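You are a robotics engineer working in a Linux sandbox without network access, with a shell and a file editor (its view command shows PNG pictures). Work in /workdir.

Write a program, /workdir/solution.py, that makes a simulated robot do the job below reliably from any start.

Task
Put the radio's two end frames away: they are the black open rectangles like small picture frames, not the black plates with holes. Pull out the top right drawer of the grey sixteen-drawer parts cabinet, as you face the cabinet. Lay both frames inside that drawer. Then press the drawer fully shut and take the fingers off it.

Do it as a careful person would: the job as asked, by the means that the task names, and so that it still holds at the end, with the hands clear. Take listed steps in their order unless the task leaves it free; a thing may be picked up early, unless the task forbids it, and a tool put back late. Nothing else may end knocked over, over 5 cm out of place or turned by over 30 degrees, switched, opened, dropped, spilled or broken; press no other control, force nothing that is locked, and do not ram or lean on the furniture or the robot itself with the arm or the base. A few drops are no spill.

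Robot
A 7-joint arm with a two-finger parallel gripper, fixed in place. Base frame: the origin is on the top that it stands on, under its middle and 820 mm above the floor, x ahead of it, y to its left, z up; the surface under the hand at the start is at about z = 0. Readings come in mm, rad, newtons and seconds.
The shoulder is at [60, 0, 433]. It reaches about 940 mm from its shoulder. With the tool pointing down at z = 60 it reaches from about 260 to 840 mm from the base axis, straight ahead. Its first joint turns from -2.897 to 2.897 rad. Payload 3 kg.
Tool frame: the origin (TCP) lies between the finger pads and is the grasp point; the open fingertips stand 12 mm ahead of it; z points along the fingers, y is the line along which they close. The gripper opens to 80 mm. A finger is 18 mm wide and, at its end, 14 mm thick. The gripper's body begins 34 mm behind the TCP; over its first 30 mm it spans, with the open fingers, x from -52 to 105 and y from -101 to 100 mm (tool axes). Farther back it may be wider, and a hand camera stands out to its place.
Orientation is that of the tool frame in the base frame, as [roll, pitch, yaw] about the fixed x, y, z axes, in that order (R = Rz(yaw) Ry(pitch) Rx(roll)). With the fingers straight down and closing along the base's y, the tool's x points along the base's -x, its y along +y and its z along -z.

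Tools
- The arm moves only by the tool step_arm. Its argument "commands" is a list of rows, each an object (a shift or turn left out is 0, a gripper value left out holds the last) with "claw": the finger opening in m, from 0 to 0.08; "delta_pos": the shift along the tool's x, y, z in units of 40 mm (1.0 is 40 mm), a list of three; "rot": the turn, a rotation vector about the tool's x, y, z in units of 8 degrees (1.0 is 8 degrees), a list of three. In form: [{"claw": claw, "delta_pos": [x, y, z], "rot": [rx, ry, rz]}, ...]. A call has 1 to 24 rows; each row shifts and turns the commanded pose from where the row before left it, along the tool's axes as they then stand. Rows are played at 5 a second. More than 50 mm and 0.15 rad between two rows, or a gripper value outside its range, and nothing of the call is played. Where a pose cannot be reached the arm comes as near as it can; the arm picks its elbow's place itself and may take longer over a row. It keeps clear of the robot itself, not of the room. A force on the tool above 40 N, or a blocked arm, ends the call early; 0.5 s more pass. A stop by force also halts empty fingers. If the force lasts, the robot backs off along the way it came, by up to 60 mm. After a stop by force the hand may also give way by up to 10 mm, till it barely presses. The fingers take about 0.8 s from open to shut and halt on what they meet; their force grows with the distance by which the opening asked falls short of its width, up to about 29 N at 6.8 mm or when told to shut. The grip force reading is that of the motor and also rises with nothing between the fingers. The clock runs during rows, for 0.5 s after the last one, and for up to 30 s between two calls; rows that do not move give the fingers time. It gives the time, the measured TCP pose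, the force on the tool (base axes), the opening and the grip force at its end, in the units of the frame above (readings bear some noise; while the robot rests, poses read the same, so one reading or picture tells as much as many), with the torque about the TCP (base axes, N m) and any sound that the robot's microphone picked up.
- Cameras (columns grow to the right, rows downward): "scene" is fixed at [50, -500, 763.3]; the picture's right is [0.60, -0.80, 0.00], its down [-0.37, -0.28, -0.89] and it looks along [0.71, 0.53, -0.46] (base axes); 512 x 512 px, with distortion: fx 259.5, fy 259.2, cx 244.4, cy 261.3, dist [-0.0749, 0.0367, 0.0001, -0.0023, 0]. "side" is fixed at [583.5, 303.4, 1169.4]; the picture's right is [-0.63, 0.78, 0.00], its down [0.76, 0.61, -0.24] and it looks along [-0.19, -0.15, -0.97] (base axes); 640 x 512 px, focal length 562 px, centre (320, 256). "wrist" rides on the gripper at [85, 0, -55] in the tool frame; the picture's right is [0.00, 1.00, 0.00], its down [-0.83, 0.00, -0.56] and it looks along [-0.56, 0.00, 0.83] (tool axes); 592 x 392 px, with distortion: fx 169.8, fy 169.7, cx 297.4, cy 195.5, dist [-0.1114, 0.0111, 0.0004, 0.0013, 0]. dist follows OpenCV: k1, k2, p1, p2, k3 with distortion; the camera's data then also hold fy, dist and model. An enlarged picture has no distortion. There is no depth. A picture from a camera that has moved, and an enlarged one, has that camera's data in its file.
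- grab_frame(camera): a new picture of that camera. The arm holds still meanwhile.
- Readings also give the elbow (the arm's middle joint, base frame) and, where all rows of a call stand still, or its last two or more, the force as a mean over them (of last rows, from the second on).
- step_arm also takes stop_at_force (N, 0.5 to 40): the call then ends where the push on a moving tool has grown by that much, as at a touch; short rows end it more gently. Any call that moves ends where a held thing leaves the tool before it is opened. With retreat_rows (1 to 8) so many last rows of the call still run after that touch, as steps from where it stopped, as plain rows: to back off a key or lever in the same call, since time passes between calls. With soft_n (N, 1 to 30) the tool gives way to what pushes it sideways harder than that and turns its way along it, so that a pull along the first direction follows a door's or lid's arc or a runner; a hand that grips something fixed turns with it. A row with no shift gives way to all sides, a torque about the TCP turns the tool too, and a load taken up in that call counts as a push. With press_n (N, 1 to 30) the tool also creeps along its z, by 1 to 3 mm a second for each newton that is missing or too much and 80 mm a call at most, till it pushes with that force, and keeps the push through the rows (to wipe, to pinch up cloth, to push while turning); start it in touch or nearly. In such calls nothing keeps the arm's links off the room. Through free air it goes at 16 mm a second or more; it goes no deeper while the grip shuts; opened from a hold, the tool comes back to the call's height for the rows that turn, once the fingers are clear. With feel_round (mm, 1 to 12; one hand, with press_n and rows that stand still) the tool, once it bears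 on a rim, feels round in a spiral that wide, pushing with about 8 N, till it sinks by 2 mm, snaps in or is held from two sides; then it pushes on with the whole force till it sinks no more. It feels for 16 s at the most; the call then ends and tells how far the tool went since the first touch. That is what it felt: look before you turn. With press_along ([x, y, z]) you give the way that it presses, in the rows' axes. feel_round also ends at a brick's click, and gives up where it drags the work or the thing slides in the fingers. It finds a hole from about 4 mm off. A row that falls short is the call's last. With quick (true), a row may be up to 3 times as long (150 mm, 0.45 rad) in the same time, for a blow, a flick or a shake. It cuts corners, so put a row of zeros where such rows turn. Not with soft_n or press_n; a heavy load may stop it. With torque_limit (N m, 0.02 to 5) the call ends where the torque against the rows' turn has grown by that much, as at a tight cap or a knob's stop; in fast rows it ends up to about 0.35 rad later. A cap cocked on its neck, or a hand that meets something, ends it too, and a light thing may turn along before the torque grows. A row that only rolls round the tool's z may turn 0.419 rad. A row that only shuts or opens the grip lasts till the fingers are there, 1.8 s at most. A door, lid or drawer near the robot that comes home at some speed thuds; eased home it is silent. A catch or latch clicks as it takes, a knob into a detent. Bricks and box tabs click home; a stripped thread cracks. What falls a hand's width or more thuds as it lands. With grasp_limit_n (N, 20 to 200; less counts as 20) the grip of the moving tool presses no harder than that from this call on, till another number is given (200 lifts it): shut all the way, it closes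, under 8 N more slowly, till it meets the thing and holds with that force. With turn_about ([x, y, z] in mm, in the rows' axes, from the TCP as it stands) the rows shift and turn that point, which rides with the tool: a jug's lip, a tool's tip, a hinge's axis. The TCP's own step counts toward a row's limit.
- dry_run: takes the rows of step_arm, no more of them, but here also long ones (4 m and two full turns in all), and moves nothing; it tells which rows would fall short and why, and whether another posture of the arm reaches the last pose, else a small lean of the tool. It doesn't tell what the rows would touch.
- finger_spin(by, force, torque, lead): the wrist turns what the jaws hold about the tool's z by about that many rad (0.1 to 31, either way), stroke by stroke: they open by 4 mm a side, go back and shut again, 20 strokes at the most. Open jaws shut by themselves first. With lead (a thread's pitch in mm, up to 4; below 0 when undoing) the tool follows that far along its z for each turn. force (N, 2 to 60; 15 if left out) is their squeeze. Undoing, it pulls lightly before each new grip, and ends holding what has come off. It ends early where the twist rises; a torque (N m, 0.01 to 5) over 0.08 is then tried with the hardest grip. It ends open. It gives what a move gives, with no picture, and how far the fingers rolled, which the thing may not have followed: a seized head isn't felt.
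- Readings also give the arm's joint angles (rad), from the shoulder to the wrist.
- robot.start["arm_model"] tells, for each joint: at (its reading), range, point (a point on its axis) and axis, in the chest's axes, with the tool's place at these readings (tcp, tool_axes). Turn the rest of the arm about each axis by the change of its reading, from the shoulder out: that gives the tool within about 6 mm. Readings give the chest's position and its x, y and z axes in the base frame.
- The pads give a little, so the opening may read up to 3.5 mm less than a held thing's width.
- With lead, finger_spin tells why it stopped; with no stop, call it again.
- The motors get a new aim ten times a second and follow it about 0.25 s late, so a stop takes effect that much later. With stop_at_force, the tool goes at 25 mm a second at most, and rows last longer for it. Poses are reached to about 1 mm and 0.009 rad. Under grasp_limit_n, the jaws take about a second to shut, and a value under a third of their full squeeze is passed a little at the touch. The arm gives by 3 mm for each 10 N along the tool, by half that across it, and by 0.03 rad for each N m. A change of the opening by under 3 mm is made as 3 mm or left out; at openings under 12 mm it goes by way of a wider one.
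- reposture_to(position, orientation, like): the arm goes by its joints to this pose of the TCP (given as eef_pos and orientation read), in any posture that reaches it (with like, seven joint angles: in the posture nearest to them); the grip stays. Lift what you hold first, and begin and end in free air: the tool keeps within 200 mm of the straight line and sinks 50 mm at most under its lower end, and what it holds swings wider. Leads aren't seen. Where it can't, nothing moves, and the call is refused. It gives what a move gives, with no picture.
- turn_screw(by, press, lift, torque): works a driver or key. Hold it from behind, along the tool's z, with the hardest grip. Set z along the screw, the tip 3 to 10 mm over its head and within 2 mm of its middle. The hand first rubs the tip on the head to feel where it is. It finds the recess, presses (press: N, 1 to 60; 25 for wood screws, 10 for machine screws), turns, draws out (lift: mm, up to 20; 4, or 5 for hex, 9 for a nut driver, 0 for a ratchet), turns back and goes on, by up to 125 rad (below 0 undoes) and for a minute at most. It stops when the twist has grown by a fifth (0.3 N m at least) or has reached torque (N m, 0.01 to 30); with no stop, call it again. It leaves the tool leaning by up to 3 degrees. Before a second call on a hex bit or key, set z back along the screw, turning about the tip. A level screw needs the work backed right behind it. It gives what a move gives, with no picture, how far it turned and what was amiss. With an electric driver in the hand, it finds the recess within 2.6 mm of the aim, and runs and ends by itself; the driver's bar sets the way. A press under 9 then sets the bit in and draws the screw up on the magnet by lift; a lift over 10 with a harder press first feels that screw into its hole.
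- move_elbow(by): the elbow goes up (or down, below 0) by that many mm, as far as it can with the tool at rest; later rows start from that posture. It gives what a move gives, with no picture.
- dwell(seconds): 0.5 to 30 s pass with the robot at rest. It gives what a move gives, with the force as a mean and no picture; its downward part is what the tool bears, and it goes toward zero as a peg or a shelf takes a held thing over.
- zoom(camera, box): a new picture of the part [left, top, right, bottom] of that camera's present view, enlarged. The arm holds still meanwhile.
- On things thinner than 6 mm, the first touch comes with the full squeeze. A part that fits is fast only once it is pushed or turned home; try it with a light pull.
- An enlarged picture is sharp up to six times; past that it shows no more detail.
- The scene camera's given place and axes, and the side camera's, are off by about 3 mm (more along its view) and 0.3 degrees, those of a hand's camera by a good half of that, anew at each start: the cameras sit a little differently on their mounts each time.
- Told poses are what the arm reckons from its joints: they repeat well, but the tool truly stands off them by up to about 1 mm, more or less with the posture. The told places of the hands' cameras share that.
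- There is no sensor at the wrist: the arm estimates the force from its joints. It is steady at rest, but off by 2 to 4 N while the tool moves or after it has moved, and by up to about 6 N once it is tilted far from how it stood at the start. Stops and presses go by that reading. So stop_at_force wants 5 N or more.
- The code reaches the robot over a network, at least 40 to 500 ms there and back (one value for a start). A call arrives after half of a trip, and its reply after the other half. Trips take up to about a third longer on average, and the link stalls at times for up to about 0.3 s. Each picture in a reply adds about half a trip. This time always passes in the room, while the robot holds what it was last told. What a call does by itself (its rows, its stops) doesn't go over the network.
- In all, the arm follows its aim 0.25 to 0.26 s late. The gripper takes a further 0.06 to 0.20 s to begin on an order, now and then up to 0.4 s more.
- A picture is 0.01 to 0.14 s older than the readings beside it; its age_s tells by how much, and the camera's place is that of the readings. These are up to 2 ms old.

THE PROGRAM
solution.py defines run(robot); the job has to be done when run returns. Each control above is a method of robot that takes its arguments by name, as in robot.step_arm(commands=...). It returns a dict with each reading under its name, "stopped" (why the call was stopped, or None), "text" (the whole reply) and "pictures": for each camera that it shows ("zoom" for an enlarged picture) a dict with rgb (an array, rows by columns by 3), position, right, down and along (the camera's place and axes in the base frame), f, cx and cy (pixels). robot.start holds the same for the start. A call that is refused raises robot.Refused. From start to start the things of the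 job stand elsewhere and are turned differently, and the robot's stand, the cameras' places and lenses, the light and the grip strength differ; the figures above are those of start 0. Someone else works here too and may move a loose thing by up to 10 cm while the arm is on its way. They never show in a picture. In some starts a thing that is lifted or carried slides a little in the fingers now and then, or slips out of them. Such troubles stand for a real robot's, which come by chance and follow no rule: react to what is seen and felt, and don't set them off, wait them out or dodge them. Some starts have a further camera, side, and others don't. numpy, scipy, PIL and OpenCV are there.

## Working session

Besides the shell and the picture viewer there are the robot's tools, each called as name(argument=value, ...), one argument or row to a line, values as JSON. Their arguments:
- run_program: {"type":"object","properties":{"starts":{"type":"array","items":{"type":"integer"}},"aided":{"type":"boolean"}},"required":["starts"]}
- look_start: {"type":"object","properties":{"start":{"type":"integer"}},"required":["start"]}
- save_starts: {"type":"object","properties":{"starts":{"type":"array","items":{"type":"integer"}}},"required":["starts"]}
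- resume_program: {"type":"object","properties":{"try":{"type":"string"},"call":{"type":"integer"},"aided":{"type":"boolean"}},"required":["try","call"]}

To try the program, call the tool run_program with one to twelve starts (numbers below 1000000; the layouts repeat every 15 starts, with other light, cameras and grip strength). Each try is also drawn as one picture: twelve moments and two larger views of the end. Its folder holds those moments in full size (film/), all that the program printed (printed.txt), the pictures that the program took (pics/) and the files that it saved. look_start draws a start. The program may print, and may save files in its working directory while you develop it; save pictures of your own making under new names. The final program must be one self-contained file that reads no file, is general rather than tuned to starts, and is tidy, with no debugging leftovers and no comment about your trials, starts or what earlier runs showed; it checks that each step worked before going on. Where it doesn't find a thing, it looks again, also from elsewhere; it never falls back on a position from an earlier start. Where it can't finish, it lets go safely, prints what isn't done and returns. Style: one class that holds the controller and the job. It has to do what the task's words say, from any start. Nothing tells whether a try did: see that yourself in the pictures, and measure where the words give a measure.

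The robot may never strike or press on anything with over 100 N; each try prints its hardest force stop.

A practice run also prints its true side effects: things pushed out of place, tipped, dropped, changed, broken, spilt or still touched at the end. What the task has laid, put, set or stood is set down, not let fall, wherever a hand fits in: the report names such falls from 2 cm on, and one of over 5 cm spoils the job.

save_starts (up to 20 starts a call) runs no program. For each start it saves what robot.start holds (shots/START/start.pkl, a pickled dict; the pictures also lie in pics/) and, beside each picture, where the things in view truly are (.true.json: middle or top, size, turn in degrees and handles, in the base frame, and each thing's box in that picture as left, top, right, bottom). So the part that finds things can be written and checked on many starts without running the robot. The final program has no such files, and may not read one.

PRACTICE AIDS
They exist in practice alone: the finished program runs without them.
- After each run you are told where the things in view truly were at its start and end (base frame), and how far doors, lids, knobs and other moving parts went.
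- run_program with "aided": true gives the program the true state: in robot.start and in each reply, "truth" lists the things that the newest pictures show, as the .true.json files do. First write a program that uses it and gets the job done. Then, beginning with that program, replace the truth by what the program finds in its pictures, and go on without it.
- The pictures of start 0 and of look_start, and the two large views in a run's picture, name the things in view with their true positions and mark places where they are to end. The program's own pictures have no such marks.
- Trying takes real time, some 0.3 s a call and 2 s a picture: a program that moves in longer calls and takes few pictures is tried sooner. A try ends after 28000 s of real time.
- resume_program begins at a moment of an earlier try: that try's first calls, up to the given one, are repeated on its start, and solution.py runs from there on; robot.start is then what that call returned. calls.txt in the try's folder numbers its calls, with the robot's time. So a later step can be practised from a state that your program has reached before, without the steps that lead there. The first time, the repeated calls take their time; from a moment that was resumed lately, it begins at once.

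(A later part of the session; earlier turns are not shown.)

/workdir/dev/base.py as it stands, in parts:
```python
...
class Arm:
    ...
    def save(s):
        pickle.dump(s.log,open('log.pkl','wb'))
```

run_program(
  starts=[1000,1001,1002,1003,1004,1005,1006,1007,1008,1009,1010,1011],
)

```text
start 1000: the program ran to its end; ended at 178 s after 97 calls; force stops 0; side effects: none; picture: runs/043_start1000/film.png
truly, at the start (base frame, mm): top right parts cabinet drawer middle [177.0, 763.0, 248.0], slid to 0.0 (shut 0.0, open 125.0); end frame middle [371.0, 220.0, 4.0], turned -42.0 degrees; end frame middle [397.0, 308.0, 3.0], turned -140.0 degrees; red toroid core middle [76.0, 787.0, 235.0], turned -32.0 degrees
truly, at the end (base frame, mm): top right parts cabinet drawer middle [177.0, 763.0, 248.0], slid to -0.0 (shut 0.0, open 125.0); end frame middle [157.0, 761.0, 238.0], turned -135.0 degrees; top right parts cabinet drawer inside top [178.0, 764.0, 231.0], turned -45.0 degrees; end frame middle [157.0, 761.0, 233.0], turned -135.0 degrees; red toroid core middle [76.0, 787.0, 235.0], turned -32.0 degrees; red toroid core middle [88.0, 815.0, 235.0], turned -35.0 degrees; top third parts cabinet drawer middle [108.0, 832.0, 248.0], slid to 0.0 (shut 0.0, open 125.0); red toroid core middle [110.0, 833.0, 235.0], turned -36.0 degrees; second right parts cabinet drawer middle [177.0, 763.0, 175.0], slid to 0.0 (shut 0.0, open 125.0); spare control knob middle [70.0, 794.0, 165.0], turned -53.0 degrees; second third parts cabinet drawer middle [108.0, 832.0, 175.0], slid to 0.0 (shut 0.0, open 125.0); top second parts cabinet drawer middle [40.0, 900.0, 248.0], slid to 0.0 (shut 0.0, open 125.0); hexagon coax adapter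 middle [141.0, 722.0, 91.0], turned -57.0 degrees; third right parts cabinet drawer middle [177.0, 763.0, 102.0], slid to 0.0 (shut 0.0, open 125.0); second second parts cabinet drawer middle [40.0, 900.0, 175.0], slid to 0.0 (shut 0.0, open 125.0); white power resistor middle [62.0, 802.0, 89.0], turned -63.0 degrees
truly, parts that move: top right parts cabinet drawer slides from 0 (shut) to 125 (open) mm: 0 at the start, 0 to 122.5 on the way, -0 at the end; clear screw box lid turns from 0 (shut) to 175 (open) degrees: 95 at the start, 95 to 95 on the way, 95 at the end; top third parts cabinet drawer slides from 0 (shut) to 125 (open) mm: 0 at the start, 0 to 0 on the way, 0 at the end; top second parts cabinet drawer slides from 0 (shut) to 125 (open) mm: 0 at the start, 0 to 0 on the way, 0 at the end; second third parts cabinet drawer slides from 0 (shut) to 125 (open) mm: 0 at the start, 0 to 0 on the way, 0 at the end; second right parts cabinet drawer slides from 0 (shut) to 125 (open) mm: 0 at the start, 0 to 0 on the way, 0 at the end; second second parts cabinet drawer slides from 0 (shut) to 125 (open) mm: 0 at the start, 0 to 0 on the way, 0 at the end; top left parts cabinet drawer slides from 0 (shut) to 125 (open) mm: 0 at the start, 0 to 0 on the way, 0 at the end

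start 1001: the program ran to its end; ended at 196 s after 99 calls; force stops 0; side effects: none; picture: runs/043_start1001/film.png
truly, at the start (base frame, mm): top right parts cabinet drawer middle [283.0, 657.0, 248.0], slid to 0.0 (shut 0.0, open 125.0); end frame middle [477.0, 114.0, 4.0], turned -42.0 degrees; end frame middle [538.0, 229.0, 6.0], turned 30.0 degrees; red toroid core middle [182.0, 681.0, 235.0], turned -32.0 degrees
truly, at the end (base frame, mm): top right parts cabinet drawer middle [283.0, 657.0, 248.0], slid to -0.0 (shut 0.0, open 125.0); end frame middle [261.0, 656.0, 238.0], turned -134.0 degrees; end frame middle [269.0, 661.0, 233.0], turned 46.0 degrees; red toroid core middle [182.0, 681.0, 235.0], turned -32.0 degrees; red toroid core middle [194.0, 709.0, 235.0], turned -35.0 degrees; top third parts cabinet drawer middle [215.0, 726.0, 248.0], slid to 0.0 (shut 0.0, open 125.0); red toroid core middle [216.0, 727.0, 235.0], turned -36.0 degrees; second right parts cabinet drawer middle [283.0, 657.0, 175.0], slid to 0.0 (shut 0.0, open 125.0); spare control knob middle [176.0, 688.0, 165.0], turned -53.0 degrees; second third parts cabinet drawer middle [215.0, 726.0, 175.0], slid to 0.0 (shut 0.0, open 125.0); top second parts cabinet drawer middle [146.0, 794.0, 248.0], slid to 0.0 (shut 0.0, open 125.0); hexagon coax adapter middle [247.0, 616.0, 91.0], turned -57.0 degrees; third right parts cabinet drawer middle [283.0, 657.0, 102.0], slid to 0.0 (shut 0.0, open 125.0); second second parts cabinet drawer middle [146.0, 794.0, 175.0], slid to 0.0 (shut 0.0, open 125.0); white power resistor middle [168.0, 696.0, 89.0], turned -63.0 degrees; third third parts cabinet drawer middle [215.0, 726.0, 102.0], slid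 to 0.0 (shut 0.0, open 125.0)
truly, parts that move: top right parts cabinet drawer slides from 0 (shut) to 125 (open) mm: 0 at the start, 0 to 122.8 on the way, -0 at the end; top third parts cabinet drawer slides from 0 (shut) to 125 (open) mm: 0 at the start, 0 to 0 on the way, 0 at the end; top second parts cabinet drawer slides from 0 (shut) to 125 (open) mm: 0 at the start, 0 to 0 on the way, 0 at the end; second third parts cabinet drawer slides from 0 (shut) to 125 (open) mm: 0 at the start, 0 to 0 on the way, 0 at the end; second right parts cabinet drawer slides from 0 (shut) to 125 (open) mm: 0 at the start, 0 to 0 on the way, 0 at the end; second second parts cabinet drawer slides from 0 (shut) to 125 (open) mm: 0 at the start, 0 to 0 on the way, 0 at the end; top left parts cabinet drawer slides from 0 (shut) to 125 (open) mm: 0 at the start, 0 to 0 on the way, 0 at the end; third third parts cabinet drawer slides from 0 (shut) to 125 (open) mm: 0 at the start, 0 to 0 on the way, 0 at the end

start 1002: the program ran to its end; ended at 209 s after 114 calls; force stops 1, the hardest at 40 N; side effects: none; picture: runs/043_start1002/film.png
truly, at the start (base frame, mm): top right parts cabinet drawer middle [665.0, 364.0, 248.0], slid to 0.0 (shut 0.0, open 125.0); end frame middle [418.0, -156.0, 4.0], turned -87.0 degrees; end frame middle [588.0, -33.0, 3.0], turned -88.0 degrees
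truly, at the end (base frame, mm): top right parts cabinet drawer middle [665.0, 364.0, 248.0], slid to -0.0 (shut 0.0, open 125.0); end frame middle [646.0, 378.0, 237.0], turned -179.0 degrees; top right parts cabinet drawer inside top [667.0, 364.0, 231.0], turned -90.0 degrees; end frame middle [673.0, 365.0, 233.0], turned 0.0 degrees; red toroid core middle [610.0, 453.0, 235.0], turned -77.0 degrees; red toroid core middle [639.0, 464.0, 235.0], turned -80.0 degrees; top third parts cabinet drawer middle [665.0, 461.0, 248.0], slid to 0.0 (shut 0.0, open 125.0); red toroid core middle [667.0, 461.0, 235.0], turned -81.0 degrees; second right parts cabinet drawer middle [665.0, 364.0, 175.0], slid to 0.0 (shut 0.0, open 125.0); spare control knob middle [612.0, 462.0, 165.0], turned -98.0 degrees; second third parts cabinet drawer middle [665.0, 461.0, 175.0], slid to 0.0 (shut 0.0, open 125.0); top second parts cabinet drawer middle [665.0, 558.0, 248.0], slid to 0.0 (shut 0.0, open 125.0); hexagon coax adapter middle [611.0, 360.0, 91.0], turned -102.0 degrees; third right parts cabinet drawer middle [665.0, 364.0, 102.0], slid to 0.0 (shut 0.0, open 125.0); second second parts cabinet drawer middle [665.0, 558.0, 175.0], slid to 0.0 (shut 0.0, open 125.0); white power resistor middle [611.0, 473.0, 89.0], turned -108.0 degrees
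truly, parts that move: top right parts cabinet drawer slides from 0 (shut) to 125 (open) mm: 0 at the start, 0 to 122.4 on the way, -0 at the end; top third parts cabinet drawer slides from 0 (shut) to 125 (open) mm: 0 at the start, 0 to 0 on the way, 0 at the end; top second parts cabinet drawer slides from 0 (shut) to 125 (open) mm: 0 at the start, 0 to 0 on the way, 0 at the end; second third parts cabinet drawer slides from 0 (shut) to 125 (open) mm: 0 at the start, 0 to 0 on the way, 0 at the end; second right parts cabinet drawer slides from 0 (shut) to 125 (open) mm: 0 at the start, 0 to 0 on the way, 0 at the end; second second parts cabinet drawer slides from 0 (shut) to 125 (open) mm: 0 at the start, 0 to 0 on the way, 0 at the end; top left parts cabinet drawer slides from 0 (shut) to 125 (open) mm: 0 at the start, 0 to 0 on the way, 0 at the end; charger's contact lid turns from 0 (shut) to 110 (open) degrees: -0 at the start, -0 to -0 on the way, -0 at the end

start 1003: the program ran to its end; ended at 220 s after 99 calls; force stops 0; side effects: none; picture: runs/043_start1003/film.png
truly, at the start (base frame, mm): top right parts cabinet drawer middle [665.0, 364.0, 248.0], slid to 0.0 (shut 0.0, open 125.0); end frame middle [418.0, -156.0, 4.0], turned -87.0 degrees; end frame middle [597.0, -129.0, 4.0], turned 67.0 degrees
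truly, at the end (base frame, mm): top right parts cabinet drawer middle [665.0, 364.0, 248.0], slid to 0.0 (shut 0.0, open 125.0); end frame middle [646.0, 379.0, 237.0], turned -179.0 degrees; top right parts cabinet drawer inside top [666.0, 364.0, 231.0], turned -90.0 degrees; end frame middle [677.0, 363.0, 233.0], turned 180.0 degrees; red toroid core middle [610.0, 453.0, 235.0], turned -77.0 degrees; red toroid core middle [639.0, 464.0, 235.0], turned -80.0 degrees; top third parts cabinet drawer middle [665.0, 461.0, 248.0], slid to 0.0 (shut 0.0, open 125.0); red toroid core middle [667.0, 461.0, 235.0], turned -81.0 degrees; quartz crystal middle [609.0, 351.0, 160.0], turned -94.0 degrees; second right parts cabinet drawer middle [665.0, 364.0, 175.0], slid to 0.0 (shut 0.0, open 125.0); spare control knob middle [611.0, 462.0, 165.0], turned -98.0 degrees; second third parts cabinet drawer middle [665.0, 461.0, 175.0], slid to 0.0 (shut 0.0, open 125.0); top second parts cabinet drawer middle [665.0, 558.0, 248.0], slid to 0.0 (shut 0.0, open 125.0); hexagon coax adapter middle [611.0, 361.0, 91.0], turned -102.0 degrees; third right parts cabinet drawer middle [665.0, 364.0, 102.0], slid to 0.0 (shut 0.0, open 125.0); second second parts cabinet drawer middle [665.0, 558.0, 175.0], slid to 0.0 (shut 0.0, open 125.0)
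truly, parts that move: top right parts cabinet drawer slides from 0 (shut) to 125 (open) mm: 0 at the start, 0 to 122 on the way, 0 at the end; top third parts cabinet drawer slides from 0 (shut) to 125 (open) mm: 0 at the start, 0 to 0 on the way, 0 at the end; top second parts cabinet drawer slides from 0 (shut) to 125 (open) mm: 0 at the start, 0 to 0 on the way, 0 at the end; second third parts cabinet drawer slides from 0 (shut) to 125 (open) mm: 0 at the start, 0 to 0 on the way, 0 at the end; second right parts cabinet drawer slides from 0 (shut) to 125 (open) mm: 0 at the start, 0 to 0 on the way, 0 at the end; second second parts cabinet drawer slides from 0 (shut) to 125 (open) mm: 0 at the start, 0 to 0 on the way, 0 at the end; top left parts cabinet drawer slides from 0 (shut) to 125 (open) mm: 0 at the start, 0 to 0 on the way, 0 at the end; charger's contact lid turns from 0 (shut) to 110 (open) degrees: -0 at the start, -0 to -0 on the way, -0 at the end

start 1004: the program ran to its end; ended at 185 s after 101 calls; force stops 0; side effects: none; picture: runs/043_start1004/film.png
truly, at the start (base frame, mm): top right parts cabinet drawer middle [665.0, 364.0, 248.0], slid to 0.0 (shut 0.0, open 125.0); end frame middle [418.0, -156.0, 4.0], turned -87.0 degrees; end frame middle [615.0, -10.0, 3.0], turned -94.0 degrees
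truly, at the end (base frame, mm): top right parts cabinet drawer middle [665.0, 364.0, 248.0], slid to -0.0 (shut 0.0, open 125.0); end frame middle [646.0, 378.0, 237.0], turned -179.0 degrees; end frame middle [675.0, 364.0, 233.0], turned -180.0 degrees; red toroid core middle [610.0, 453.0, 235.0], turned -77.0 degrees; red toroid core middle [639.0, 464.0, 235.0], turned -80.0 degrees; top third parts cabinet drawer middle [665.0, 461.0, 248.0], slid to 0.0 (shut 0.0, open 125.0); red toroid core middle [667.0, 461.0, 235.0], turned -81.0 degrees; second right parts cabinet drawer middle [665.0, 364.0, 175.0], slid to 0.0 (shut 0.0, open 125.0); spare control knob middle [612.0, 462.0, 165.0], turned -98.0 degrees; second third parts cabinet drawer middle [665.0, 461.0, 175.0], slid to 0.0 (shut 0.0, open 125.0); top second parts cabinet drawer middle [665.0, 558.0, 248.0], slid to 0.0 (shut 0.0, open 125.0); hexagon coax adapter middle [611.0, 360.0, 91.0], turned -102.0 degrees; third right parts cabinet drawer middle [665.0, 364.0, 102.0], slid to 0.0 (shut 0.0, open 125.0); second second parts cabinet drawer middle [665.0, 558.0, 175.0], slid to 0.0 (shut 0.0, open 125.0); white power resistor middle [611.0, 473.0, 89.0], turned -108.0 degrees; third third parts cabinet drawer middle [665.0, 461.0, 102.0], slid to 0.0 (shut 0.0, open 125.0)
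truly, parts that move: top right parts cabinet drawer slides from 0 (shut) to 125 (open) mm: 0 at the start, 0 to 122.1 on the way, -0 at the end; top third parts cabinet drawer slides from 0 (shut) to 125 (open) mm: 0 at the start, 0 to 0 on the way, 0 at the end; top second parts cabinet drawer slides from 0 (shut) to 125 (open) mm: 0 at the start, 0 to 0 on the way, 0 at the end; second third parts cabinet drawer slides from 0 (shut) to 125 (open) mm: 0 at the start, 0 to 0 on the way, 0 at the end; second right parts cabinet drawer slides from 0 (shut) to 125 (open) mm: 0 at the start, 0 to 0 on the way, 0 at the end; second second parts cabinet drawer slides from 0 (shut) to 125 (open) mm: 0 at the start, 0 to 0 on the way, 0 at the end; top left parts cabinet drawer slides from 0 (shut) to 125 (open) mm: 0 at the start, 0 to 0 on the way, 0 at the end; charger's contact lid turns from 0 (shut) to 110 (open) degrees: -0 at the start, -0 to -0 on the way, -0 at the end

start 1005: the program ran to its end; ended at 192 s after 97 calls; force stops 0; side effects: none; picture: runs/043_start1005/film.png
truly, at the start (base frame, mm): top right parts cabinet drawer middle [665.0, 414.0, 248.0], slid to 0.0 (shut 0.0, open 125.0); end frame middle [418.0, -106.0, 4.0], turned -87.0 degrees; end frame middle [587.0, -86.0, 4.0], turned 77.0 degrees
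truly, at the end (base frame, mm): top right parts cabinet drawer middle [665.0, 414.0, 248.0], slid to -0.0 (shut 0.0, open 125.0); end frame middle [649.0, 428.0, 238.0], turned 180.0 degrees; end frame middle [661.0, 431.0, 233.0], turned 0.0 degrees; red toroid core middle [610.0, 503.0, 235.0], turned -77.0 degrees; red toroid core middle [639.0, 514.0, 235.0], turned -80.0 degrees; top third parts cabinet drawer middle [665.0, 511.0, 248.0], slid to 0.0 (shut 0.0, open 125.0); red toroid core middle [667.0, 511.0, 235.0], turned -81.0 degrees; second right parts cabinet drawer middle [665.0, 414.0, 175.0], slid to 0.0 (shut 0.0, open 125.0); spare control knob middle [612.0, 512.0, 165.0], turned -98.0 degrees; second third parts cabinet drawer middle [665.0, 511.0, 175.0], slid to 0.0 (shut 0.0, open 125.0); top second parts cabinet drawer middle [665.0, 608.0, 248.0], slid to 0.0 (shut 0.0, open 125.0); hexagon coax adapter middle [611.0, 410.0, 91.0], turned -102.0 degrees; third right parts cabinet drawer middle [665.0, 414.0, 102.0], slid to 0.0 (shut 0.0, open 125.0); second second parts cabinet drawer middle [665.0, 608.0, 175.0], slid to 0.0 (shut 0.0, open 125.0); white power resistor middle [611.0, 523.0, 89.0], turned -108.0 degrees; third third parts cabinet drawer middle [665.0, 511.0, 102.0], slid to 0.0 (shut 0.0, open 125.0)
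truly, parts that move: top right parts cabinet drawer slides from 0 (shut) to 125 (open) mm: 0 at the start, 0 to 122.6 on the way, -0 at the end; clear screw box lid turns from 0 (shut) to 175 (open) degrees: 95 at the start, 95 to 95 on the way, 95 at the end; top third parts cabinet drawer slides from 0 (shut) to 125 (open) mm: 0 at the start, 0 to 0 on the way, 0 at the end; top second parts cabinet drawer slides from 0 (shut) to 125 (open) mm: 0 at the start, 0 to 0 on the way, 0 at the end; second third parts cabinet drawer slides from 0 (shut) to 125 (open) mm: 0 at the start, 0 to 0 on the way, 0 at the end; second right parts cabinet drawer slides from 0 (shut) to 125 (open) mm: 0 at the start, 0 to 0 on the way, 0 at the end; second second parts cabinet drawer slides from 0 (shut) to 125 (open) mm: 0 at the start, 0 to 0 on the way, 0 at the end; top left parts cabinet drawer slides from 0 (shut) to 125 (open) mm: 0 at the start, 0 to 0 on the way, 0 at the end

start 1006: the program ran to its end; ended at 245 s after 124 calls; force stops 0; side effects: none; picture: runs/043_start1006/film.png
truly, at the start (base frame, mm): top right parts cabinet drawer middle [247.0, 693.0, 248.0], slid to 0.0 (shut 0.0, open 125.0); end frame middle [441.0, 150.0, 4.0], turned -42.0 degrees; end frame middle [467.0, 369.0, 3.0], turned 133.0 degrees
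truly, at the end (base frame, mm): top right parts cabinet drawer middle [247.0, 693.0, 248.0], slid to -0.0 (shut 0.0, open 125.0); end frame middle [226.0, 693.0, 237.0], turned -133.0 degrees; top right parts cabinet drawer inside top [249.0, 694.0, 231.0], turned -45.0 degrees; end frame middle [256.0, 702.0, 233.0], turned 45.0 degrees; red toroid core middle [146.0, 716.0, 235.0], turned -32.0 degrees; red toroid core middle [159.0, 744.0, 235.0], turned -35.0 degrees; top third parts cabinet drawer middle [179.0, 761.0, 248.0], slid to 0.0 (shut 0.0, open 125.0); red toroid core middle [180.0, 763.0, 235.0], turned -36.0 degrees; quartz crystal middle [218.0, 644.0, 160.0], turned -49.0 degrees; second right parts cabinet drawer middle [247.0, 693.0, 175.0], slid to 0.0 (shut 0.0, open 125.0); spare control knob middle [141.0, 724.0, 165.0], turned -53.0 degrees; second third parts cabinet drawer middle [179.0, 761.0, 175.0], slid to 0.0 (shut 0.0, open 125.0); top second parts cabinet drawer middle [110.0, 830.0, 248.0], slid to 0.0 (shut 0.0, open 125.0); hexagon coax adapter middle [212.0, 651.0, 91.0], turned -57.0 degrees; third right parts cabinet drawer middle [247.0, 693.0, 102.0], slid to 0.0 (shut 0.0, open 125.0); second second parts cabinet drawer middle [110.0, 830.0, 175.0], slid to 0.0 (shut 0.0, open 125.0)
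truly, parts that move: top right parts cabinet drawer slides from 0 (shut) to 125 (open) mm: 0 at the start, 0 to 122.5 on the way, -0 at the end; clear screw box lid turns from 0 (shut) to 175 (open) degrees: 95 at the start, 95 to 95 on the way, 95 at the end; top third parts cabinet drawer slides from 0 (shut) to 125 (open) mm: 0 at the start, 0 to 0 on the way, 0 at the end; top second parts cabinet drawer slides from 0 (shut) to 125 (open) mm: 0 at the start, 0 to 0 on the way, 0 at the end; second third parts cabinet drawer slides from 0 (shut) to 125 (open) mm: 0 at the start, 0 to 0 on the way, 0 at the end; second right parts cabinet drawer slides from 0 (shut) to 125 (open) mm: 0 at the start, 0 to 0 on the way, 0 at the end; second second parts cabinet drawer slides from 0 (shut) to 125 (open) mm: 0 at the start, 0 to 0 on the way, 0 at the end; top left parts cabinet drawer slides from 0 (shut) to 125 (open) mm: 0 at the start, 0 to 0 on the way, 0 at the end

start 1007: the program ran to its end; ended at 182 s after 102 calls; force stops 0; side effects: none; picture: runs/043_start1007/film.png
truly, at the start (base frame, mm): top right parts cabinet drawer middle [212.0, 728.0, 248.0], slid to 0.0 (shut 0.0, open 125.0); end frame middle [406.0, 185.0, 4.0], turned -42.0 degrees; top right parts cabinet drawer inside top [213.0, 729.0, 231.0], turned -45.0 degrees; end frame middle [471.0, 281.0, 3.0], turned 148.0 degrees
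truly, at the end (base frame, mm): top right parts cabinet drawer middle [212.0, 728.0, 248.0], slid to -0.0 (shut 0.0, open 125.0); end frame middle [191.0, 727.0, 238.0], turned -135.0 degrees; top right parts cabinet drawer inside top [213.0, 729.0, 231.0], turned -45.0 degrees; end frame middle [198.0, 735.0, 233.0], turned -135.0 degrees; red toroid core middle [111.0, 752.0, 235.0], turned -32.0 degrees; red toroid core middle [123.0, 780.0, 235.0], turned -35.0 degrees; top third parts cabinet drawer middle [143.0, 797.0, 248.0], slid to 0.0 (shut 0.0, open 125.0); red toroid core middle [145.0, 798.0, 235.0], turned -36.0 degrees; second right parts cabinet drawer middle [212.0, 728.0, 175.0], slid to 0.0 (shut 0.0, open 125.0); spare control knob middle [105.0, 759.0, 165.0], turned -53.0 degrees; second third parts cabinet drawer middle [143.0, 797.0, 175.0], slid to 0.0 (shut 0.0, open 125.0); top second parts cabinet drawer middle [75.0, 865.0, 248.0], slid to 0.0 (shut 0.0, open 125.0); hexagon coax adapter middle [176.0, 687.0, 91.0], turned -57.0 degrees; third right parts cabinet drawer middle [212.0, 728.0, 102.0], slid to 0.0 (shut 0.0, open 125.0); second second parts cabinet drawer middle [75.0, 865.0, 175.0], slid to 0.0 (shut 0.0, open 125.0); white power resistor middle [97.0, 767.0, 89.0], turned -63.0 degrees
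truly, parts that move: top right parts cabinet drawer slides from 0 (shut) to 125 (open) mm: 0 at the start, 0 to 123.2 on the way, -0 at the end; clear screw box lid turns from 0 (shut) to 175 (open) degrees: 95 at the start, 95 to 95 on the way, 95 at the end; top third parts cabinet drawer slides from 0 (shut) to 125 (open) mm: 0 at the start, 0 to 0 on the way, 0 at the end; top second parts cabinet drawer slides from 0 (shut) to 125 (open) mm: 0 at the start, 0 to 0 on the way, 0 at the end; second third parts cabinet drawer slides from 0 (shut) to 125 (open) mm: 0 at the start, 0 to 0 on the way, 0 at the end; second right parts cabinet drawer slides from 0 (shut) to 125 (open) mm: 0 at the start, 0 to 0 on the way, 0 at the end; second second parts cabinet drawer slides from 0 (shut) to 125 (open) mm: 0 at the start, 0 to 0 on the way, 0 at the end; top left parts cabinet drawer slides from 0 (shut) to 125 (open) mm: 0 at the start, 0 to 0 on the way, 0 at the end

start 1008: the program ran to its end; ended at 187 s after 97 calls; force stops 0; side effects: none; picture: runs/043_start1008/film.png
truly, at the start (base frame, mm): top right parts cabinet drawer middle [141.0, 799.0, 248.0], slid to 0.0 (shut 0.0, open 125.0); end frame middle [335.0, 256.0, 4.0], turned -42.0 degrees; end frame middle [375.0, 475.0, 3.0], turned 152.0 degrees
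truly, at the end (base frame, mm): top right parts cabinet drawer middle [141.0, 799.0, 248.0], slid to -0.0 (shut 0.0, open 125.0); end frame middle [118.0, 796.0, 238.0], turned -135.0 degrees; top right parts cabinet drawer inside top [143.0, 800.0, 231.0], turned -45.0 degrees; end frame middle [127.0, 804.0, 233.0], turned -135.0 degrees; red toroid core middle [40.0, 822.0, 235.0], turned -32.0 degrees; red toroid core middle [53.0, 850.0, 235.0], turned -35.0 degrees; top third parts cabinet drawer middle [73.0, 867.0, 248.0], slid to 0.0 (shut 0.0, open 125.0); red toroid core middle [74.0, 869.0, 235.0], turned -36.0 degrees; second right parts cabinet drawer middle [141.0, 799.0, 175.0], slid to 0.0 (shut 0.0, open 125.0); spare control knob middle [35.0, 830.0, 165.0], turned -53.0 degrees; spare control knob middle [52.0, 850.0, 165.0], turned -48.0 degrees; second third parts cabinet drawer middle [73.0, 867.0, 175.0], slid to 0.0 (shut 0.0, open 125.0); top second parts cabinet drawer middle [4.0, 936.0, 248.0], slid to 0.0 (shut 0.0, open 125.0); hexagon coax adapter middle [106.0, 757.0, 91.0], turned -57.0 degrees; third right parts cabinet drawer middle [141.0, 799.0, 102.0], slid to 0.0 (shut 0.0, open 125.0); second second parts cabinet drawer middle [4.0, 936.0, 175.0], slid to 0.0 (shut 0.0, open 125.0)
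truly, parts that move: top right parts cabinet drawer slides from 0 (shut) to 125 (open) mm: 0 at the start, 0 to 123.2 on the way, -0 at the end; top third parts cabinet drawer slides from 0 (shut) to 125 (open) mm: 0 at the start, 0 to 0 on the way, 0 at the end; top second parts cabinet drawer slides from 0 (shut) to 125 (open) mm: 0 at the start, 0 to 0 on the way, 0 at the end; second third parts cabinet drawer slides from 0 (shut) to 125 (open) mm: 0 at the start, 0 to 0 on the way, 0 at the end; second right parts cabinet drawer slides from 0 (shut) to 125 (open) mm: 0 at the start, 0 to 0 on the way, 0 at the end; second second parts cabinet drawer slides from 0 (shut) to 125 (open) mm: 0 at the start, 0 to 0 on the way, 0 at the end; top left parts cabinet drawer slides from 0 (shut) to 125 (open) mm: 0 at the start, 0 to 0 on the way, 0 at the end; third third parts cabinet drawer slides from 0 (shut) to 125 (open) mm: 0 at the start, 0 to 0 on the way, 0 at the end

start 1009: the program ran to its end; ended at 295 s after 144 calls; force stops 0; side effects: none; picture: runs/043_start1009/film.png
truly, at the start (base frame, mm): top right parts cabinet drawer middle [665.0, 364.0, 248.0], slid to 0.0 (shut 0.0, open 125.0); end frame middle [418.0, -156.0, 4.0], turned -87.0 degrees; end frame middle [574.0, -115.0, 4.0], turned 80.0 degrees
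truly, at the end (base frame, mm): top right parts cabinet drawer middle [665.0, 364.0, 248.0], slid to -0.0 (shut 0.0, open 125.0); end frame middle [674.0, 365.0, 237.0], turned -179.0 degrees; end frame middle [658.0, 379.0, 233.0], turned 180.0 degrees; red toroid core middle [610.0, 453.0, 235.0], turned -77.0 degrees; red toroid core middle [639.0, 464.0, 235.0], turned -80.0 degrees; top third parts cabinet drawer middle [665.0, 461.0, 248.0], slid to 0.0 (shut 0.0, open 125.0); red toroid core middle [667.0, 461.0, 235.0], turned -81.0 degrees; quartz crystal middle [609.0, 351.0, 160.0], turned -94.0 degrees; second right parts cabinet drawer middle [665.0, 364.0, 175.0], slid to 0.0 (shut 0.0, open 125.0); spare control knob middle [612.0, 462.0, 165.0], turned -98.0 degrees; spare control knob middle [638.0, 464.0, 165.0], turned -94.0 degrees; second third parts cabinet drawer middle [665.0, 461.0, 175.0], slid to 0.0 (shut 0.0, open 125.0); top second parts cabinet drawer middle [665.0, 558.0, 248.0], slid to 0.0 (shut 0.0, open 125.0); hexagon coax adapter middle [611.0, 360.0, 91.0], turned -102.0 degrees; third right parts cabinet drawer middle [665.0, 364.0, 102.0], slid to 0.0 (shut 0.0, open 125.0); second second parts cabinet drawer middle [665.0, 558.0, 175.0], slid to 0.0 (shut 0.0, open 125.0)
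truly, parts that move: top right parts cabinet drawer slides from 0 (shut) to 125 (open) mm: 0 at the start, 0 to 122.5 on the way, -0 at the end; top third parts cabinet drawer slides from 0 (shut) to 125 (open) mm: 0 at the start, 0 to 0 on the way, 0 at the end; top second parts cabinet drawer slides from 0 (shut) to 125 (open) mm: 0 at the start, 0 to 0 on the way, 0 at the end; second third parts cabinet drawer slides from 0 (shut) to 125 (open) mm: 0 at the start, 0 to 0 on the way, 0 at the end; second right parts cabinet drawer slides from 0 (shut) to 125 (open) mm: 0 at the start, 0 to 0 on the way, 0 at the end; second second parts cabinet drawer slides from 0 (shut) to 125 (open) mm: 0 at the start, 0 to 0 on the way, 0 at the end; top left parts cabinet drawer slides from 0 (shut) to 125 (open) mm: 0 at the start, 0 to 0 on the way, 0 at the end; charger's contact lid turns from 0 (shut) to 110 (open) degrees: -0 at the start, -0 to -0 on the way, -0 at the end

start 1010: the program ran to its end; ended at 221 s after 119 calls; force stops 0; side effects: none; picture: runs/043_start1010/film.png
truly, at the start (base frame, mm): top right parts cabinet drawer middle [665.0, 364.0, 248.0], slid to 0.0 (shut 0.0, open 125.0); end frame middle [418.0, -156.0, 4.0], turned -87.0 degrees; end frame middle [605.0, -64.0, 3.0], turned -74.0 degrees
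truly, at the end (base frame, mm): top right parts cabinet drawer middle [665.0, 364.0, 248.0], slid to -0.0 (shut 0.0, open 125.0); end frame middle [650.0, 376.0, 238.0], turned -180.0 degrees; end frame middle [644.0, 379.0, 233.0], turned 0.0 degrees; red toroid core middle [610.0, 453.0, 235.0], turned -77.0 degrees; red toroid core middle [639.0, 464.0, 235.0], turned -80.0 degrees; top third parts cabinet drawer middle [665.0, 461.0, 248.0], slid to 0.0 (shut 0.0, open 125.0); red toroid core middle [667.0, 461.0, 235.0], turned -81.0 degrees; second right parts cabinet drawer middle [665.0, 364.0, 175.0], slid to 0.0 (shut 0.0, open 125.0); spare control knob middle [612.0, 462.0, 165.0], turned -98.0 degrees; second third parts cabinet drawer middle [665.0, 461.0, 175.0], slid to 0.0 (shut 0.0, open 125.0); top second parts cabinet drawer middle [665.0, 558.0, 248.0], slid to 0.0 (shut 0.0, open 125.0); hexagon coax adapter middle [611.0, 360.0, 91.0], turned -102.0 degrees; third right parts cabinet drawer middle [665.0, 364.0, 102.0], slid to 0.0 (shut 0.0, open 125.0); second second parts cabinet drawer middle [665.0, 558.0, 175.0], slid to 0.0 (shut 0.0, open 125.0); white power resistor middle [611.0, 473.0, 89.0], turned -108.0 degrees; third third parts cabinet drawer middle [665.0, 461.0, 102.0], slid to 0.0 (shut 0.0, open 125.0)
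truly, parts that move: top right parts cabinet drawer slides from 0 (shut) to 125 (open) mm: 0 at the start, 0 to 122.7 on the way, -0 at the end; top third parts cabinet drawer slides from 0 (shut) to 125 (open) mm: 0 at the start, 0 to 0 on the way, 0 at the end; top second parts cabinet drawer slides from 0 (shut) to 125 (open) mm: 0 at the start, 0 to 0 on the way, 0 at the end; second third parts cabinet drawer slides from 0 (shut) to 125 (open) mm: 0 at the start, 0 to 0 on the way, 0 at the end; second right parts cabinet drawer slides from 0 (shut) to 125 (open) mm: 0 at the start, 0 to 0 on the way, 0 at the end; second second parts cabinet drawer slides from 0 (shut) to 125 (open) mm: 0 at the start, 0 to 0 on the way, 0 at the end; charger's contact lid turns from 0 (shut) to 110 (open) degrees: -0 at the start, -0 to -0 on the way, -0 at the end; clear screw box lid turns from 0 (shut) to 175 (open) degrees: 95 at the start, 95 to 95 on the way, 95 at the end

start 1011: the program ran to its end; ended at 247 s after 144 calls; force stops 0; side effects: none; picture: runs/043_start1011/film.png
truly, at the start (base frame, mm): top right parts cabinet drawer middle [248.0, 693.0, 248.0], slid to 0.0 (shut 0.0, open 125.0); end frame middle [441.0, 150.0, 4.0], turned -42.0 degrees; end frame middle [537.0, 288.0, 5.0], turned -154.0 degrees; red toroid core middle [147.0, 716.0, 235.0], turned -32.0 degrees; top third parts cabinet drawer middle [179.0, 761.0, 248.0], slid to 0.0 (shut 0.0, open 125.0); second right parts cabinet drawer middle [248.0, 693.0, 175.0], slid to 0.0 (shut 0.0, open 125.0)
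truly, at the end (base frame, mm): top right parts cabinet drawer middle [248.0, 693.0, 248.0], slid to -0.0 (shut 0.0, open 125.0); end frame middle [243.0, 673.0, 238.0], turned 45.0 degrees; end frame middle [253.0, 680.0, 233.0], turned -135.0 degrees; red toroid core middle [147.0, 716.0, 235.0], turned -32.0 degrees; red toroid core middle [159.0, 744.0, 235.0], turned -35.0 degrees; top third parts cabinet drawer middle [179.0, 761.0, 248.0], slid to 0.0 (shut 0.0, open 125.0); red toroid core middle [181.0, 763.0, 235.0], turned -36.0 degrees; second right parts cabinet drawer middle [248.0, 693.0, 175.0], slid to 0.0 (shut 0.0, open 125.0); spare control knob middle [141.0, 724.0, 165.0], turned -53.0 degrees; second third parts cabinet drawer middle [179.0, 761.0, 175.0], slid to 0.0 (shut 0.0, open 125.0); top second parts cabinet drawer middle [111.0, 830.0, 248.0], slid to 0.0 (shut 0.0, open 125.0); hexagon coax adapter middle [212.0, 651.0, 91.0], turned -57.0 degrees; third right parts cabinet drawer middle [248.0, 693.0, 102.0], slid to 0.0 (shut 0.0, open 125.0); second second parts cabinet drawer middle [111.0, 830.0, 175.0], slid to 0.0 (shut 0.0, open 125.0); white power resistor middle [133.0, 732.0, 89.0], turned -63.0 degrees; third third parts cabinet drawer middle [179.0, 761.0, 102.0], slid to 0.0 (shut 0.0, open 125.0)
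truly, parts that move: top right parts cabinet drawer slides from 0 (shut) to 125 (open) mm: 0 at the start, 0 to 122.4 on the way, -0 at the end; top third parts cabinet drawer slides from 0 (shut) to 125 (open) mm: 0 at the start, 0 to 0 on the way, 0 at the end; second right parts cabinet drawer slides from 0 (shut) to 125 (open) mm: 0 at the start, 0 to 0 on the way, 0 at the end; clear screw box lid turns from 0 (shut) to 175 (open) degrees: 95 at the start, 95 to 95 on the way, 95 at the end; top second parts cabinet drawer slides from 0 (shut) to 125 (open) mm: 0 at the start, 0 to 0 on the way, 0 at the end; second third parts cabinet drawer slides from 0 (shut) to 125 (open) mm: 0 at the start, 0 to 0 on the way, 0 at the end; second second parts cabinet drawer slides from 0 (shut) to 125 (open) mm: 0 at the start, 0 to 0 on the way, 0 at the end; top left parts cabinet drawer slides from 0 (shut) to 125 (open) mm: 0 at the start, 0 to 0 on the way, 0 at the end
```

```bash
cd /workdir && md5sum solution.py dev/main.py && ls runs/043_start1002 && for s in $(seq 1000 1011); do echo "== $s: printed=[$(cat runs/043_start$s/printed.txt 2>/dev/null)] calls=$(wc -l < runs/043_start$s/calls.txt)"; done; echo; cut -c1-220 runs/043_start1002/calls.txt | sed -n 28,120p
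```

```text
82a0be58dbcf8bb2357ed27fe00a9b7d  solution.py
82a0be58dbcf8bb2357ed27fe00a9b7d  dev/main.py
calls.txt
film
film.png
pics
printed.txt
solution.py
== 1000: printed=[] calls=97
== 1001: printed=[] calls=99
== 1002: printed=[] calls=114
== 1003: printed=[] calls=99
== 1004: printed=[] calls=101
== 1005: printed=[] calls=97
== 1006: printed=[] calls=124
== 1007: printed=[] calls=101
== 1008: printed=[] calls=97
== 1009: printed=[] calls=144
== 1010: printed=[] calls=119
== 1011: printed=[] calls=144

28 64.6 s step_arm
29 64.8 s zoom
30 65.9 s step_arm
31 68.5 s step_arm
32 70.2 s step_arm
33 70.3 s zoom
34 71.7 s step_arm
35 71.8 s zoom
36 73.1 s step_arm
37 73.3 s zoom
38 77.1 s zoom
39 81.2 s step_arm
40 82.7 s step_arm
41 83.9 s step_arm
42 87.8 s step_arm
43 90.2 s step_arm
44 93.8 s step_arm
45 95.8 s step_arm
46 97.1 s step_arm
47 98.5 s step_arm
48 98.7 s zoom
49 100.0 s step_arm
50 100.1 s zoom
51 101.5 s step_arm
52 101.6 s zoom
53 104.7 s zoom
54 106.3 s step_arm
55 107.8 s step_arm
56 109.2 s step_arm
57 109.3 s zoom
58 110.6 s step_arm
59 113.2 s step_arm
60 115.8 s step_arm
61 116.9 s step_arm
62 118.7 s step_arm
63 118.9 s zoom
64 123.5 s step_arm
65 123.6 s zoom
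66 127.2 s step_arm
67 129.0 s step_arm
68 131.3 s step_arm
69 132.4 s step_arm
70 134.2 s step_arm
71 137.4 s step_arm
72 138.5 s step_arm
73 138.6 s zoom
74 139.8 s step_arm
75 143.0 s step_arm
76 144.4 s step_arm
77 144.6 s zoom
78 145.9 s step_arm
79 146.1 s zoom
80 147.4 s step_arm
81 147.5 s zoom
82 151.7 s zoom
83 153.3 s step_arm
84 157.2 s step_arm
85 158.6 s step_arm
86 158.7 s zoom
87 159.9 s step_arm
88 162.6 s step_arm
89 165.3 s step_arm
90 166.5 s step_arm
91 168.3 s step_arm
92 168.5 s zoom
93 173.1 s step_arm
94 173.2 s zoom
95 176.8 s step_arm
96 178.7 s step_arm
97 180.7 s step_arm
98 181.9 s step_arm
99 183.8 s step_arm
100 184.8 s step_arm
101 185.9 s step_arm
102 186.0 s zoom
103 187.3 s step_arm
104 189.0 s step_arm
105 190.4 s step_arm
106 191.5 s step_arm
107 196.9 s step_arm
108 198.4 s step_arm
109 201.6 s step_arm
110 202.6 s step_arm
111 205.1 s step_arm
112 206.2 s step_arm
113 207.4 s step_arm
114 209.0 s step_arm
```

View /workdir/runs/043_start1011/film.png

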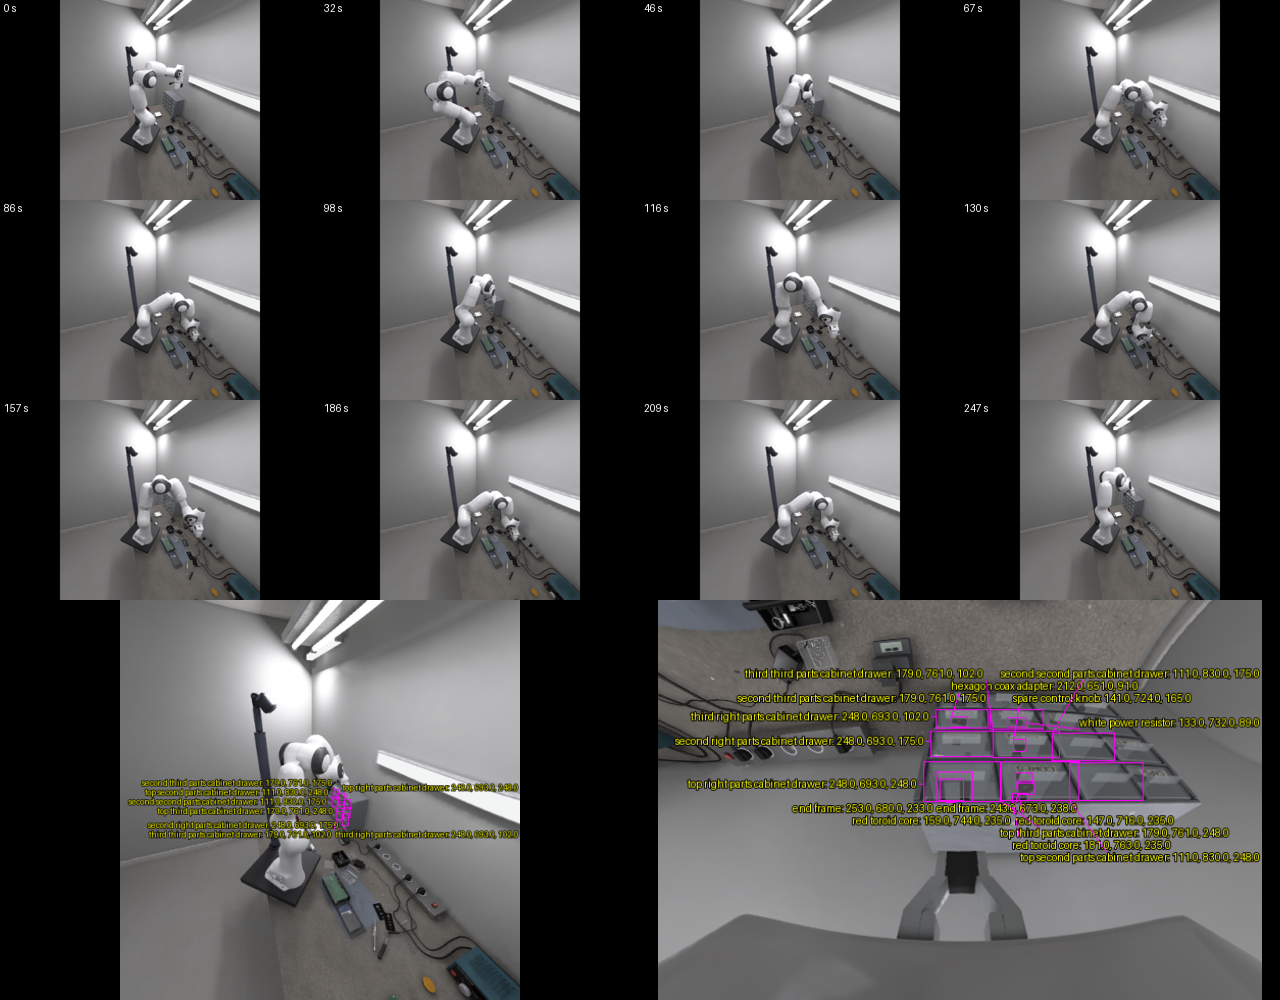

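```bash
cd /workdir && cat > dev/mont3.py <<'EOF'
import sys, glob, os
from PIL import Image, ImageDraw
run, first, out = sys.argv[1], int(sys.argv[2]), sys.argv[3]
files = [f for f in sorted(glob.glob(run + '/pics/*zoom*.png'))]
files = files[first:]
n = 8; w, h = 200, 170
im = Image.new('RGB', (n * w, ((len(files) + n - 1) // n) * h))
for k, f in enumerate(files):
    p = Image.open(f).convert('RGB'); p.thumbnail((w - 2, h - 2))
    ImageDraw.Draw(p).text((2, 2), os.path.basename(f)[:8], fill=(255, 255, 0))
    im.paste(p, ((k % n) * w, (k // n) * h))
im.save(out)
EOF
for s in 1002 1006 1009 1010 1011; do python dev/mont3.py runs/043_start$s 6 dev/m_$s.png; ls runs/043_start$s/pics/*zoom*.png | wc -l; done; ls runs/043_start1002/pics | head -20
```

```text
27
32
38
30
39
000_scene.json
000_scene.png
000_side.json
000_side.png
000_wrist.json
000_wrist.png
004_zoom.json
004_zoom.png
005_zoom.json
005_zoom.png
007_wrist.json
007_wrist.png
010_zoom.json
010_zoom.png
011_wrist.json
011_wrist.png
014_zoom.json
014_zoom.png
015_wrist.json
015_wrist.png
```

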